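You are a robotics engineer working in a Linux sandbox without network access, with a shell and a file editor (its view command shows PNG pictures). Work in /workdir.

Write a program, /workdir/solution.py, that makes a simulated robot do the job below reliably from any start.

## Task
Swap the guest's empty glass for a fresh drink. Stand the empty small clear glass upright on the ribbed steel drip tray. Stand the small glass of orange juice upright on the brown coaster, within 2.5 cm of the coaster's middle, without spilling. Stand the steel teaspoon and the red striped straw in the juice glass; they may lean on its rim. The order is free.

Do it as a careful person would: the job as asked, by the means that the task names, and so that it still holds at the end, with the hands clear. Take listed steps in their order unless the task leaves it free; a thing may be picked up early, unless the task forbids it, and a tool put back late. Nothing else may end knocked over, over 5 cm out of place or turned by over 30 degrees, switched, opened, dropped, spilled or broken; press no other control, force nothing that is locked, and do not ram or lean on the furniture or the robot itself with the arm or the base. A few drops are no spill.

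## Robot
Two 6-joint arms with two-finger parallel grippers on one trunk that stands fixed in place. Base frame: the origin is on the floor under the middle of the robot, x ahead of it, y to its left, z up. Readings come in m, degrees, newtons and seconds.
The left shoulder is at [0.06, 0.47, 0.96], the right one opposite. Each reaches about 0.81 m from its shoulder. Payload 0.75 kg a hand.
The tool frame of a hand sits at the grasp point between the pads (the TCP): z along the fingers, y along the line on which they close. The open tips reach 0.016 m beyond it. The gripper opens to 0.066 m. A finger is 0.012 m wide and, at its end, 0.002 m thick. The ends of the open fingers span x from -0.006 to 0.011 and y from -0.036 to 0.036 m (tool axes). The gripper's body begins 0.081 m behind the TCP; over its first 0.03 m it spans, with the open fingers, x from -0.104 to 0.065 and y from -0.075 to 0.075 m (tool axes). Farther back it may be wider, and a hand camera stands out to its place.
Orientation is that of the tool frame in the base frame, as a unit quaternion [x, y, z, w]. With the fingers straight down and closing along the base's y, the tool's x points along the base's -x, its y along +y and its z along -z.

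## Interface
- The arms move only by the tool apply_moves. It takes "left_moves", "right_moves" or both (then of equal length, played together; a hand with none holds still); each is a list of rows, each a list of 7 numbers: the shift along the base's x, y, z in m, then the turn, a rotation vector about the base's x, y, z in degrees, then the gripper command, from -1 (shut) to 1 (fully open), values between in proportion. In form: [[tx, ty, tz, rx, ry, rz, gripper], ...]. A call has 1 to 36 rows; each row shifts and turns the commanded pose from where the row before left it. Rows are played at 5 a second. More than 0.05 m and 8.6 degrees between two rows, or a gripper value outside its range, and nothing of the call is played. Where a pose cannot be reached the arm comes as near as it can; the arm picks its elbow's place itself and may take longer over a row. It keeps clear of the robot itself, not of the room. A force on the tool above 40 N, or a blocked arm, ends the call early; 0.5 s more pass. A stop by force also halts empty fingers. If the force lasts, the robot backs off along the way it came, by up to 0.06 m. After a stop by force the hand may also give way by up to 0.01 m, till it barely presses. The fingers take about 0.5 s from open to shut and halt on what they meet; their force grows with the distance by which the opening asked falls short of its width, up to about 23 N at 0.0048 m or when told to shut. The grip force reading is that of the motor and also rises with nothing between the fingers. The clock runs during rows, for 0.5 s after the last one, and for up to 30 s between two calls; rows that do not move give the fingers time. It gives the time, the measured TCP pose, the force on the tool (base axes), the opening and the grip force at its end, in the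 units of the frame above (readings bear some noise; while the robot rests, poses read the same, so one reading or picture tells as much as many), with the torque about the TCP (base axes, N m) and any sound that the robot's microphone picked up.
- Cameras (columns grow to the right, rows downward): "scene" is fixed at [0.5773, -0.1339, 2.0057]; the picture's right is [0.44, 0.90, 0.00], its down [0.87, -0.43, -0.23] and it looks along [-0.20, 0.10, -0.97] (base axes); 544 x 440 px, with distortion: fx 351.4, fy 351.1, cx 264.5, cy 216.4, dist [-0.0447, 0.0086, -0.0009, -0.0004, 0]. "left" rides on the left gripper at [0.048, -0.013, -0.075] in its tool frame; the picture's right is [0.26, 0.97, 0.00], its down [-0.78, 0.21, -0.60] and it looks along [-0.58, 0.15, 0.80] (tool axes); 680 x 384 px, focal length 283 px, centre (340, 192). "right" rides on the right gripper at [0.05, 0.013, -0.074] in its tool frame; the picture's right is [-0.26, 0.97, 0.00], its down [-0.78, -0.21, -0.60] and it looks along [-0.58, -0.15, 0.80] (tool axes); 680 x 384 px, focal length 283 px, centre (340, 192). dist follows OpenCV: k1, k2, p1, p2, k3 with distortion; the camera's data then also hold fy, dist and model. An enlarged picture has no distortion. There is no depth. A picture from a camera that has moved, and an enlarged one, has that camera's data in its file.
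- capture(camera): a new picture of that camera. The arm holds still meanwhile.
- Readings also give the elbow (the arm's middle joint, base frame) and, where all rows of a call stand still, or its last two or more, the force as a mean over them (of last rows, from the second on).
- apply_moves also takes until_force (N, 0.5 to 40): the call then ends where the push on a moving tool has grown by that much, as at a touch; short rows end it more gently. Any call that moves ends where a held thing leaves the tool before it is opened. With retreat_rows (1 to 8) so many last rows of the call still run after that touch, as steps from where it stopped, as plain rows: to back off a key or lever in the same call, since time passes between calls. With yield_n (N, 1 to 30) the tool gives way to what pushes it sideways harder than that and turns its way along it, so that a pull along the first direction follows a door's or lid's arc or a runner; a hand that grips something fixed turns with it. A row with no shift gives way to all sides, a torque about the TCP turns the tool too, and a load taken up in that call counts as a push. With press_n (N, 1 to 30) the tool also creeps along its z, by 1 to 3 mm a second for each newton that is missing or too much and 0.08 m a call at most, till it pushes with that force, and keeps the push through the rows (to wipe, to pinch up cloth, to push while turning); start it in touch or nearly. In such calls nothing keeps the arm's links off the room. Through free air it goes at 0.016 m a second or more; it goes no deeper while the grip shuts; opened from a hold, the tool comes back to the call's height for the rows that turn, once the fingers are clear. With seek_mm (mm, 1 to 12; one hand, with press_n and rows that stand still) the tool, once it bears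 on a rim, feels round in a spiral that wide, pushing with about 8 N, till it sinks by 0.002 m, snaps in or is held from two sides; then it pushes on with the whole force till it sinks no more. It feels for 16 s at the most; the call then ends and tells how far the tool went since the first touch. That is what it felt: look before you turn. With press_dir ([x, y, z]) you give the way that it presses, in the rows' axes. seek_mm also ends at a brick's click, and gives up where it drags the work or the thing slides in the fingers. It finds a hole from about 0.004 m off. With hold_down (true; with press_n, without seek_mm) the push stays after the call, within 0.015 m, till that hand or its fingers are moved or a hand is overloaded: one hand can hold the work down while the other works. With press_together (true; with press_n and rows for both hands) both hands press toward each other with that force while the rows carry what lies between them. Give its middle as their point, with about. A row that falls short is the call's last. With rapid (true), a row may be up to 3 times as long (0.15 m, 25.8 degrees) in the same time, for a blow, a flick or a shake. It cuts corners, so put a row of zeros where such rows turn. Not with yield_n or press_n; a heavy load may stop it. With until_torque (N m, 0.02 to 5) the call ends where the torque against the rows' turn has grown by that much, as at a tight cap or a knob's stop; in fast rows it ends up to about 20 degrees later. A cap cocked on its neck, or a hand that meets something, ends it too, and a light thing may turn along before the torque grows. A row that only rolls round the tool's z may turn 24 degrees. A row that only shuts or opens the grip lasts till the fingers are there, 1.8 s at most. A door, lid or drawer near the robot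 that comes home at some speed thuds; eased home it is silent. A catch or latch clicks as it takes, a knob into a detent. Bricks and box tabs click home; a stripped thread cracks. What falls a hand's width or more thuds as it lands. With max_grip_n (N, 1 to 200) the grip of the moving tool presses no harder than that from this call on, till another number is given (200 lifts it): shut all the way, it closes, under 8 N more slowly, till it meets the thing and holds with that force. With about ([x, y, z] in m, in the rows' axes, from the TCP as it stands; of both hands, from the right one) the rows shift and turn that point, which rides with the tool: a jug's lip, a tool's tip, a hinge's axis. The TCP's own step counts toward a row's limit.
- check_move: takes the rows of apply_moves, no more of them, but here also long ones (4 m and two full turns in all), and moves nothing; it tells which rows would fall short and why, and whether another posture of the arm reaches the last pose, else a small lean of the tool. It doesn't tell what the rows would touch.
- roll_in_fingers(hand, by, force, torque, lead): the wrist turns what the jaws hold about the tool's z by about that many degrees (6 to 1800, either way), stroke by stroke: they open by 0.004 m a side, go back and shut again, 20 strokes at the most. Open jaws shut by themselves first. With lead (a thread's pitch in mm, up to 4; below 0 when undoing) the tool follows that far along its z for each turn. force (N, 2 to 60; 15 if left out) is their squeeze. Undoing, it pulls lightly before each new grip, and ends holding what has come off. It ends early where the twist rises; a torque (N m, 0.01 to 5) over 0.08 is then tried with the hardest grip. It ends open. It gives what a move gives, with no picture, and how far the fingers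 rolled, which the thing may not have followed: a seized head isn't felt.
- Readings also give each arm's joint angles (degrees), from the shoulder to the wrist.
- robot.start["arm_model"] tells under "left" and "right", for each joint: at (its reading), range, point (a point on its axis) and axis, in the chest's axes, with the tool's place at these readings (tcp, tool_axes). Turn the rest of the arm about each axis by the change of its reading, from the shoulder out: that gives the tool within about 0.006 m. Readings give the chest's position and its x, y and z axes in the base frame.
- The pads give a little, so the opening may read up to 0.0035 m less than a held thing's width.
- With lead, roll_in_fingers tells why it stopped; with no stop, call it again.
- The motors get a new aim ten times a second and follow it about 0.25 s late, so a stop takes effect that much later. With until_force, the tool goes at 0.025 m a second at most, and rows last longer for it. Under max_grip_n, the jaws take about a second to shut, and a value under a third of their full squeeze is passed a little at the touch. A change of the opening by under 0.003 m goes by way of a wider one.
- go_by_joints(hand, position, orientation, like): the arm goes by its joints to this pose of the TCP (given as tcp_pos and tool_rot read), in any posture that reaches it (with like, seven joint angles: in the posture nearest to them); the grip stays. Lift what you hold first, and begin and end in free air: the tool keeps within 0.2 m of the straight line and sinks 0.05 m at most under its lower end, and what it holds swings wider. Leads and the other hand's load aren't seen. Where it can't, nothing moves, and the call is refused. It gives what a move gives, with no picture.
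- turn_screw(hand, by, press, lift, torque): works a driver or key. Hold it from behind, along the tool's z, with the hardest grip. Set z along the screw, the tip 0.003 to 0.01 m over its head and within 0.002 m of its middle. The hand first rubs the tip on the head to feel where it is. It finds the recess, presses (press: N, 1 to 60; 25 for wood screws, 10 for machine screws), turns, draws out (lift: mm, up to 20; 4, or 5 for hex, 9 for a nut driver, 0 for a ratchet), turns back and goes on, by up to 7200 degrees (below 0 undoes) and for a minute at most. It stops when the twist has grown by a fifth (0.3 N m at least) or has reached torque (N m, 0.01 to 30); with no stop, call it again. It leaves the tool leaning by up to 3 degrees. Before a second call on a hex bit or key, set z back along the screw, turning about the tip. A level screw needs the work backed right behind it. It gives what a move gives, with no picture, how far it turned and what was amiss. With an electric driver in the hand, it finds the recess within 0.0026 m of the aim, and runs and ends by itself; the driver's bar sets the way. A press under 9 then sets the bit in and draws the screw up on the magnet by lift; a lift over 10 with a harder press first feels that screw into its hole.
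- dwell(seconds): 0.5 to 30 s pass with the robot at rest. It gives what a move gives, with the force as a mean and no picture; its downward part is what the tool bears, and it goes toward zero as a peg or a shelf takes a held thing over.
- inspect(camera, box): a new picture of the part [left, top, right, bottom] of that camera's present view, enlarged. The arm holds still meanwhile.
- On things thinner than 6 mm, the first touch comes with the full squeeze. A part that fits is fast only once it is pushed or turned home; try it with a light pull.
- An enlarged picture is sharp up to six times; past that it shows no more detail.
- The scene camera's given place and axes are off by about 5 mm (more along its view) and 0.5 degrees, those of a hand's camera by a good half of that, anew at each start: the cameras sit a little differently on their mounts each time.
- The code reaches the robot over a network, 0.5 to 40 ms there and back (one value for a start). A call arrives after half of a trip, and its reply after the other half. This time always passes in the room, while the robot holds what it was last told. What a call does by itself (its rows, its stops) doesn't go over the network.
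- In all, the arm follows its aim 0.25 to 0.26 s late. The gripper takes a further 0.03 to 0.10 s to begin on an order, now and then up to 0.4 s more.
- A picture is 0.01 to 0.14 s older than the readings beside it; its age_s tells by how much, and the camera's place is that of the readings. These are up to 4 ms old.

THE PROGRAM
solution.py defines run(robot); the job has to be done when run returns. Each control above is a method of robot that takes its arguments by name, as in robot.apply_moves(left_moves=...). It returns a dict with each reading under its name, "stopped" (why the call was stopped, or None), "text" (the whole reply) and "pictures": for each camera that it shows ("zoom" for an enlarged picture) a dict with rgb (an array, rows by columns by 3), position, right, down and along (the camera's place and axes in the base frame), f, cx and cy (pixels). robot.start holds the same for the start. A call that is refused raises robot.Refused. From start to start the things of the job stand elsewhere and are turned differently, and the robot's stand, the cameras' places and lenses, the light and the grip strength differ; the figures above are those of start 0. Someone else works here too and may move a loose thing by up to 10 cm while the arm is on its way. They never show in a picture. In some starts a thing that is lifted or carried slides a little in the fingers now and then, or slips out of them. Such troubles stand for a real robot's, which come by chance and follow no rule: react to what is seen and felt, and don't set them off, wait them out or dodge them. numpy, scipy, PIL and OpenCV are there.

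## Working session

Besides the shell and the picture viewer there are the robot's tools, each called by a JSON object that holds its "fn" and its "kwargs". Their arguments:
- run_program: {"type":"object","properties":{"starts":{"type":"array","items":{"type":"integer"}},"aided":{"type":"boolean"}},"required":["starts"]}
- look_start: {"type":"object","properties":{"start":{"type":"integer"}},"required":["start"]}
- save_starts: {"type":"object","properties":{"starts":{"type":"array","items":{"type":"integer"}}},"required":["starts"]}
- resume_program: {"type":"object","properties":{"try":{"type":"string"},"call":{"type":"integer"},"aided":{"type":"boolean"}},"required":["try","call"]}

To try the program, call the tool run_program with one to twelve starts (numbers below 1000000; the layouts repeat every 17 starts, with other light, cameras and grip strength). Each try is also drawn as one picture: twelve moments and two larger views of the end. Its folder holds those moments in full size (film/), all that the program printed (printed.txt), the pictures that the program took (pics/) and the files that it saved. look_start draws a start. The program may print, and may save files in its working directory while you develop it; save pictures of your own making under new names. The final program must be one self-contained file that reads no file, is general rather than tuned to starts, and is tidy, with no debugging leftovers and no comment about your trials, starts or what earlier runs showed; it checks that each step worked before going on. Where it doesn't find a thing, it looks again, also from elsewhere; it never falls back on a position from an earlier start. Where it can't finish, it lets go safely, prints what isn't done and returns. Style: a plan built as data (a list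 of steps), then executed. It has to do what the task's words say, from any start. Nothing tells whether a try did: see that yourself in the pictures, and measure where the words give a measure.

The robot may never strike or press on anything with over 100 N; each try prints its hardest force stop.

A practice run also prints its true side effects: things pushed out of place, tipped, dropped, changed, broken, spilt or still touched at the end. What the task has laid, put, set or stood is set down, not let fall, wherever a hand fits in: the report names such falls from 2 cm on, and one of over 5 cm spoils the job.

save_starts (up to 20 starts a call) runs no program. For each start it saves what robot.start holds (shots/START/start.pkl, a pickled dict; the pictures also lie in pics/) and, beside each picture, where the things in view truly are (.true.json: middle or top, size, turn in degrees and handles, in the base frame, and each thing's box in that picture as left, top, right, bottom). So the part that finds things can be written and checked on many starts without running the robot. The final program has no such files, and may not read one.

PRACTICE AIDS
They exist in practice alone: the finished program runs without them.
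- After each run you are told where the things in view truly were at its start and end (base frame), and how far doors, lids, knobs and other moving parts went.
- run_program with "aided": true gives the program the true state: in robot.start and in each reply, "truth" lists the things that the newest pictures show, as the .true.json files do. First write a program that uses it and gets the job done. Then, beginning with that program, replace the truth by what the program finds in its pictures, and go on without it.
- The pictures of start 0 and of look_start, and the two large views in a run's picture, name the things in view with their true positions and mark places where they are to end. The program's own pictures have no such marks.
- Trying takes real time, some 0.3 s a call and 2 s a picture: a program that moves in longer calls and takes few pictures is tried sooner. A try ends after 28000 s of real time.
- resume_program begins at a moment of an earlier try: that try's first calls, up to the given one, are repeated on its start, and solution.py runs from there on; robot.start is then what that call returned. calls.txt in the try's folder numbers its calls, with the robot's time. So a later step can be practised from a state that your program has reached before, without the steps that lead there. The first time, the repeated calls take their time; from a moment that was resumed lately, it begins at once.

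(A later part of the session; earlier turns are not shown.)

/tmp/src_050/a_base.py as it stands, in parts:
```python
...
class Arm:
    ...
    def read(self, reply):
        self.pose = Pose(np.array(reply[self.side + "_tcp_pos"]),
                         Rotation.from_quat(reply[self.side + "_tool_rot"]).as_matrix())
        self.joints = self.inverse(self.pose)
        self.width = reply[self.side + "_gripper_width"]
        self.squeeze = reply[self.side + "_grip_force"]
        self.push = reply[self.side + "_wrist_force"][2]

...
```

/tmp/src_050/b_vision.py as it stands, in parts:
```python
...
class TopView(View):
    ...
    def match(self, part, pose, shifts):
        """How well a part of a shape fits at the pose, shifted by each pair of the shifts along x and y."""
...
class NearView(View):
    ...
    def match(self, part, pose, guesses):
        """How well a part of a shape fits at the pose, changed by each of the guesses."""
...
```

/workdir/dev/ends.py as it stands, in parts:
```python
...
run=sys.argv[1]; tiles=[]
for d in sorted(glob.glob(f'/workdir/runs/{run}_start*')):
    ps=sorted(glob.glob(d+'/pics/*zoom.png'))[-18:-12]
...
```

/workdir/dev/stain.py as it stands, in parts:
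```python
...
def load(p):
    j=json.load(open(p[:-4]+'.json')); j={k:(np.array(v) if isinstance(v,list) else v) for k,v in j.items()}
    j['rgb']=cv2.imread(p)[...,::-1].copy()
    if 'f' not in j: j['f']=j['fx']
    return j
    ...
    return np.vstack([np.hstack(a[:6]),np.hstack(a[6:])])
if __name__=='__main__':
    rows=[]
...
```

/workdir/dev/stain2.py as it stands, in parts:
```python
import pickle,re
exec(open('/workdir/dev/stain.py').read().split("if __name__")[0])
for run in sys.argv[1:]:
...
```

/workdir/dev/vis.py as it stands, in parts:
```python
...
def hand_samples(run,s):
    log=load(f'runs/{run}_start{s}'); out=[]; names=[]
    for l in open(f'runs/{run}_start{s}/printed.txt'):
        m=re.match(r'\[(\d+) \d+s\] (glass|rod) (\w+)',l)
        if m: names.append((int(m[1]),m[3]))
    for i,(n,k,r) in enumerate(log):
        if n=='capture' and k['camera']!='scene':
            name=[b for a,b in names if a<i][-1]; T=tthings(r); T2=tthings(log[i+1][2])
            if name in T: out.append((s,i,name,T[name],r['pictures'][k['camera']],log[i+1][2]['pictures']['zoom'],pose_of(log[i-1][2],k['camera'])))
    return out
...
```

View /workdir/pics/ends_050.png

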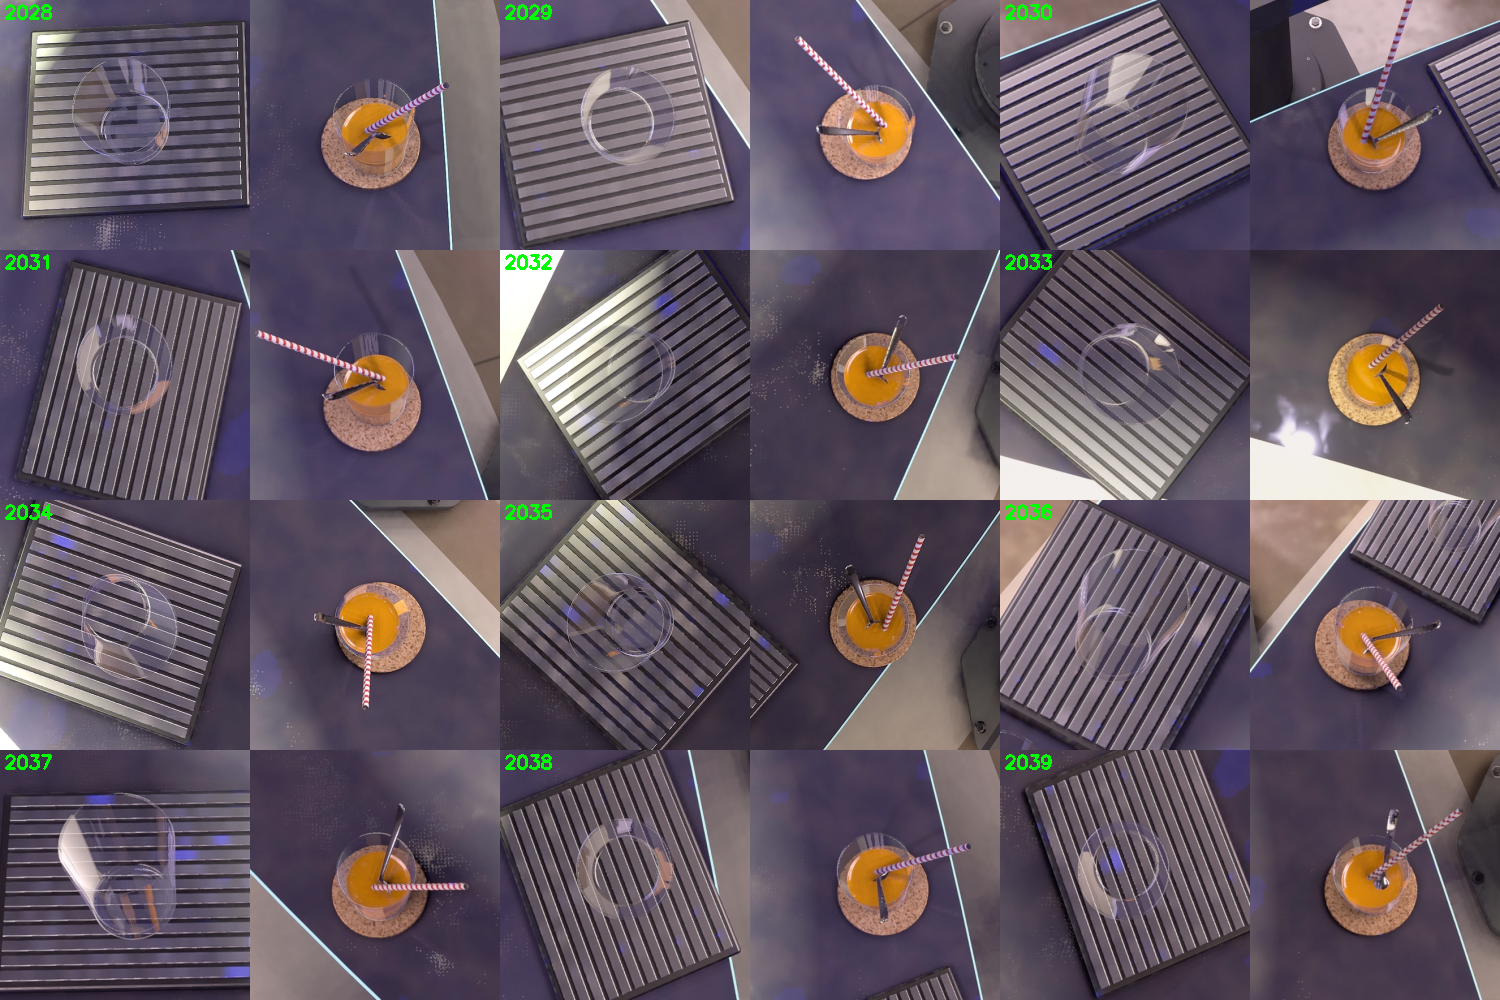

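View /workdir/pics/ends_051.png

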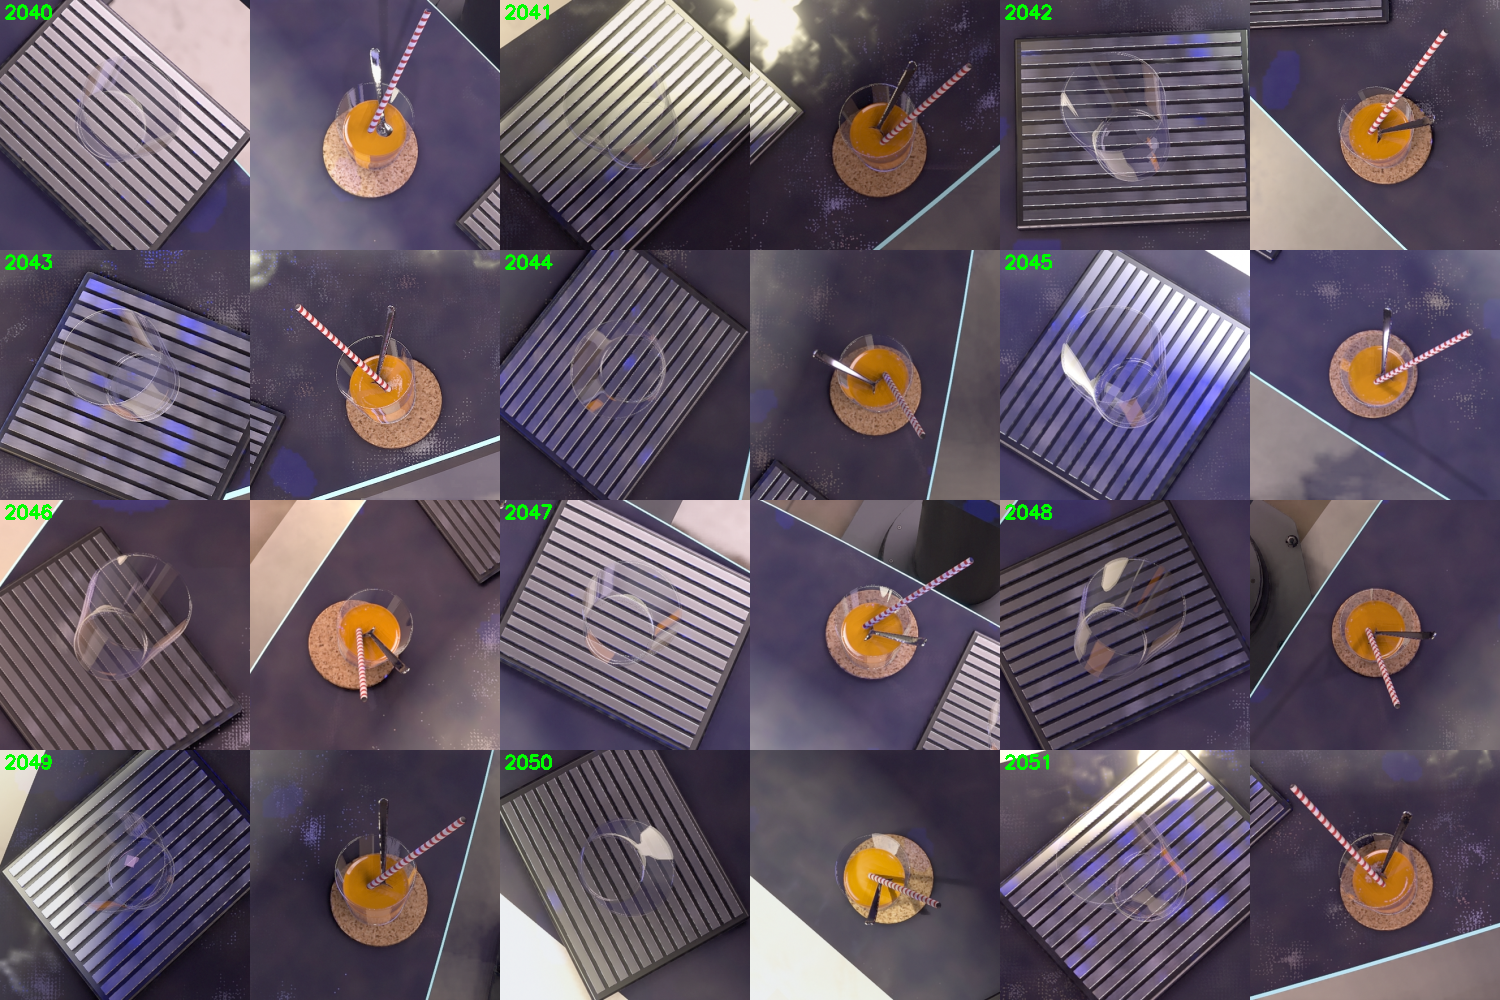

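View /workdir/pics/puddle.png

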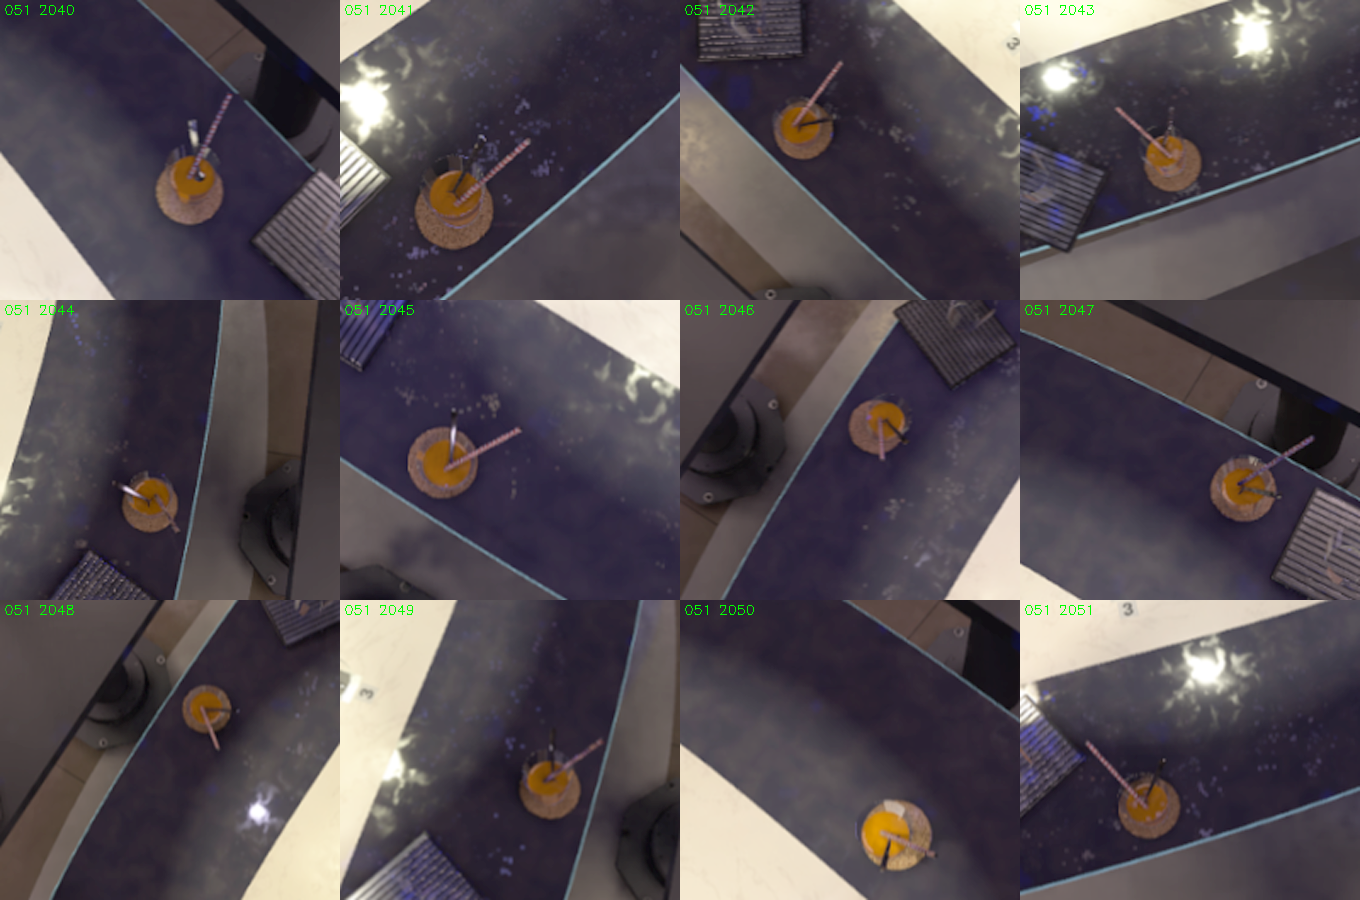

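```bash
cd /workdir; cat > dev/looks.py <<'EOF'
import sys,glob,json,re,cv2,numpy as np
exec(open('/workdir/dev/stain.py').read().split("if __name__")[0])
rows=[]
for run in sys.argv[1:]:
  for d in sorted(glob.glob(f'/workdir/runs/{run}_start*')):
    C=[l.split()[3] for l in open(d+'/calls.txt') if re.match(r'\d+ ',l)]
    s=''.join('i' if c=='inspect' else 'm' for c in C)
    segs=[len(x.replace('i','')) for x in re.split(r'i{6,}',s)][1:-1]
    print(d[14:],'moves between looks',segs,[l.strip()[-45:] for l in open(d+'/printed.txt')][:-1])
EOF
python3 dev/looks.py 050 051
```

```text
050_start2028 moves between looks [39, 38, 29, 21, 21] []
050_start2029 moves between looks [39, 37, 23, 25] []
050_start2030 moves between looks [40, 38, 26, 21, 23] []
050_start2031 moves between looks [43, 40, 3, 28, 25, 26] ['he teaspoon in the juice: the spoon has moved']
050_start2032 moves between looks [39, 36, 26, 21] []
050_start2033 moves between looks [40, 35, 22, 23, 24, 24] []
050_start2034 moves between looks [39, 38, 23, 22, 40, 23] []
050_start2035 moves between looks [37, 41, 29, 6, 21, 25] ['he teaspoon in the juice: the spoon has moved']
050_start2036 moves between looks [40, 40, 24, 23] []
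050_start2037 moves between looks [40, 35, 23, 21] []
050_start2038 moves between looks [34, 36, 22, 22] []
050_start2039 moves between looks [39, 37, 24, 22] []
051_start2040 moves between looks [37, 32, 23, 25, 26] []
051_start2041 moves between looks [39, 41, 24, 26, 27, 20, 25] ['l; the commanded pose is now the measured one']
051_start2042 moves between looks [39, 39, 20, 28, 20] []
051_start2043 moves between looks [39, 36, 26, 20, 26, 21] []
051_start2044 moves between looks [39, 37, 30, 19, 37, 19] []
051_start2045 moves between looks [39, 39, 26, 25, 23] []
051_start2046 moves between looks [38, 37, 25, 24] []
051_start2047 moves between looks [39, 40, 25, 20, 22] []
051_start2048 moves between looks [39, 40, 23, 24, 22] []
051_start2049 moves between looks [40, 39, 3, 21, 23] ['he teaspoon in the juice: the spoon has moved']
051_start2050 moves between looks [2, 38, 45, 26, 26, 33, 24] ['y glass on the drip tray: the empty has moved']
051_start2051 moves between looks [40, 37, 19, 23, 38, 22] []
```

```bash
cd /workdir; python3 - <<'EOF'
import glob,json,re
for d in sorted(glob.glob('runs/05[01]_start*')):
    C=[l.split()[3] for l in open(d+'/calls.txt') if re.match(r'\d+ ',l)]
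    P=iter(sorted(glob.glob(d+'/pics/*_zoom.json')))
    s=''.join(('S' if json.load(open(next(P)))['position'][2]>1.5 else 'h') if c=='inspect' else 'm' for c in C)
    segs=re.split(r'S{6,}',s)[1:-1]
    print(d[-4:],' '.join('in' if 'S' in x else 'glass' if x.count('m')>31 and i<3 else 'look' if x.count('m')<8 else 'lay' for i,x in enumerate(segs)))
EOF
grep -n "open(\|truth\|pickle\|note(" solution.py; cmp solution.py runs/051_start2051/solution.py && echo "solution.py is the tested file"
```

```text
2028 glass glass lay in in
2029 glass glass in in
2030 glass glass lay in in
2031 glass glass look lay in in
2032 glass glass in in
2033 glass glass lay in lay in
2034 glass glass lay in lay in
2035 glass glass lay look in in
2036 glass glass in in
2037 glass glass in in
2038 glass glass in in
2039 glass glass in in
2040 glass glass lay in in
2041 glass glass lay lay lay in in
2042 glass glass in lay in
2043 glass glass lay in lay in
2044 glass glass lay in lay in
2045 glass glass lay in in
2046 glass glass in in
2047 glass glass lay in in
2048 glass glass lay in in
2049 glass glass look in in
2050 look glass glass lay in lay in
2051 glass glass lay in lay in
solution.py is the tested file
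```

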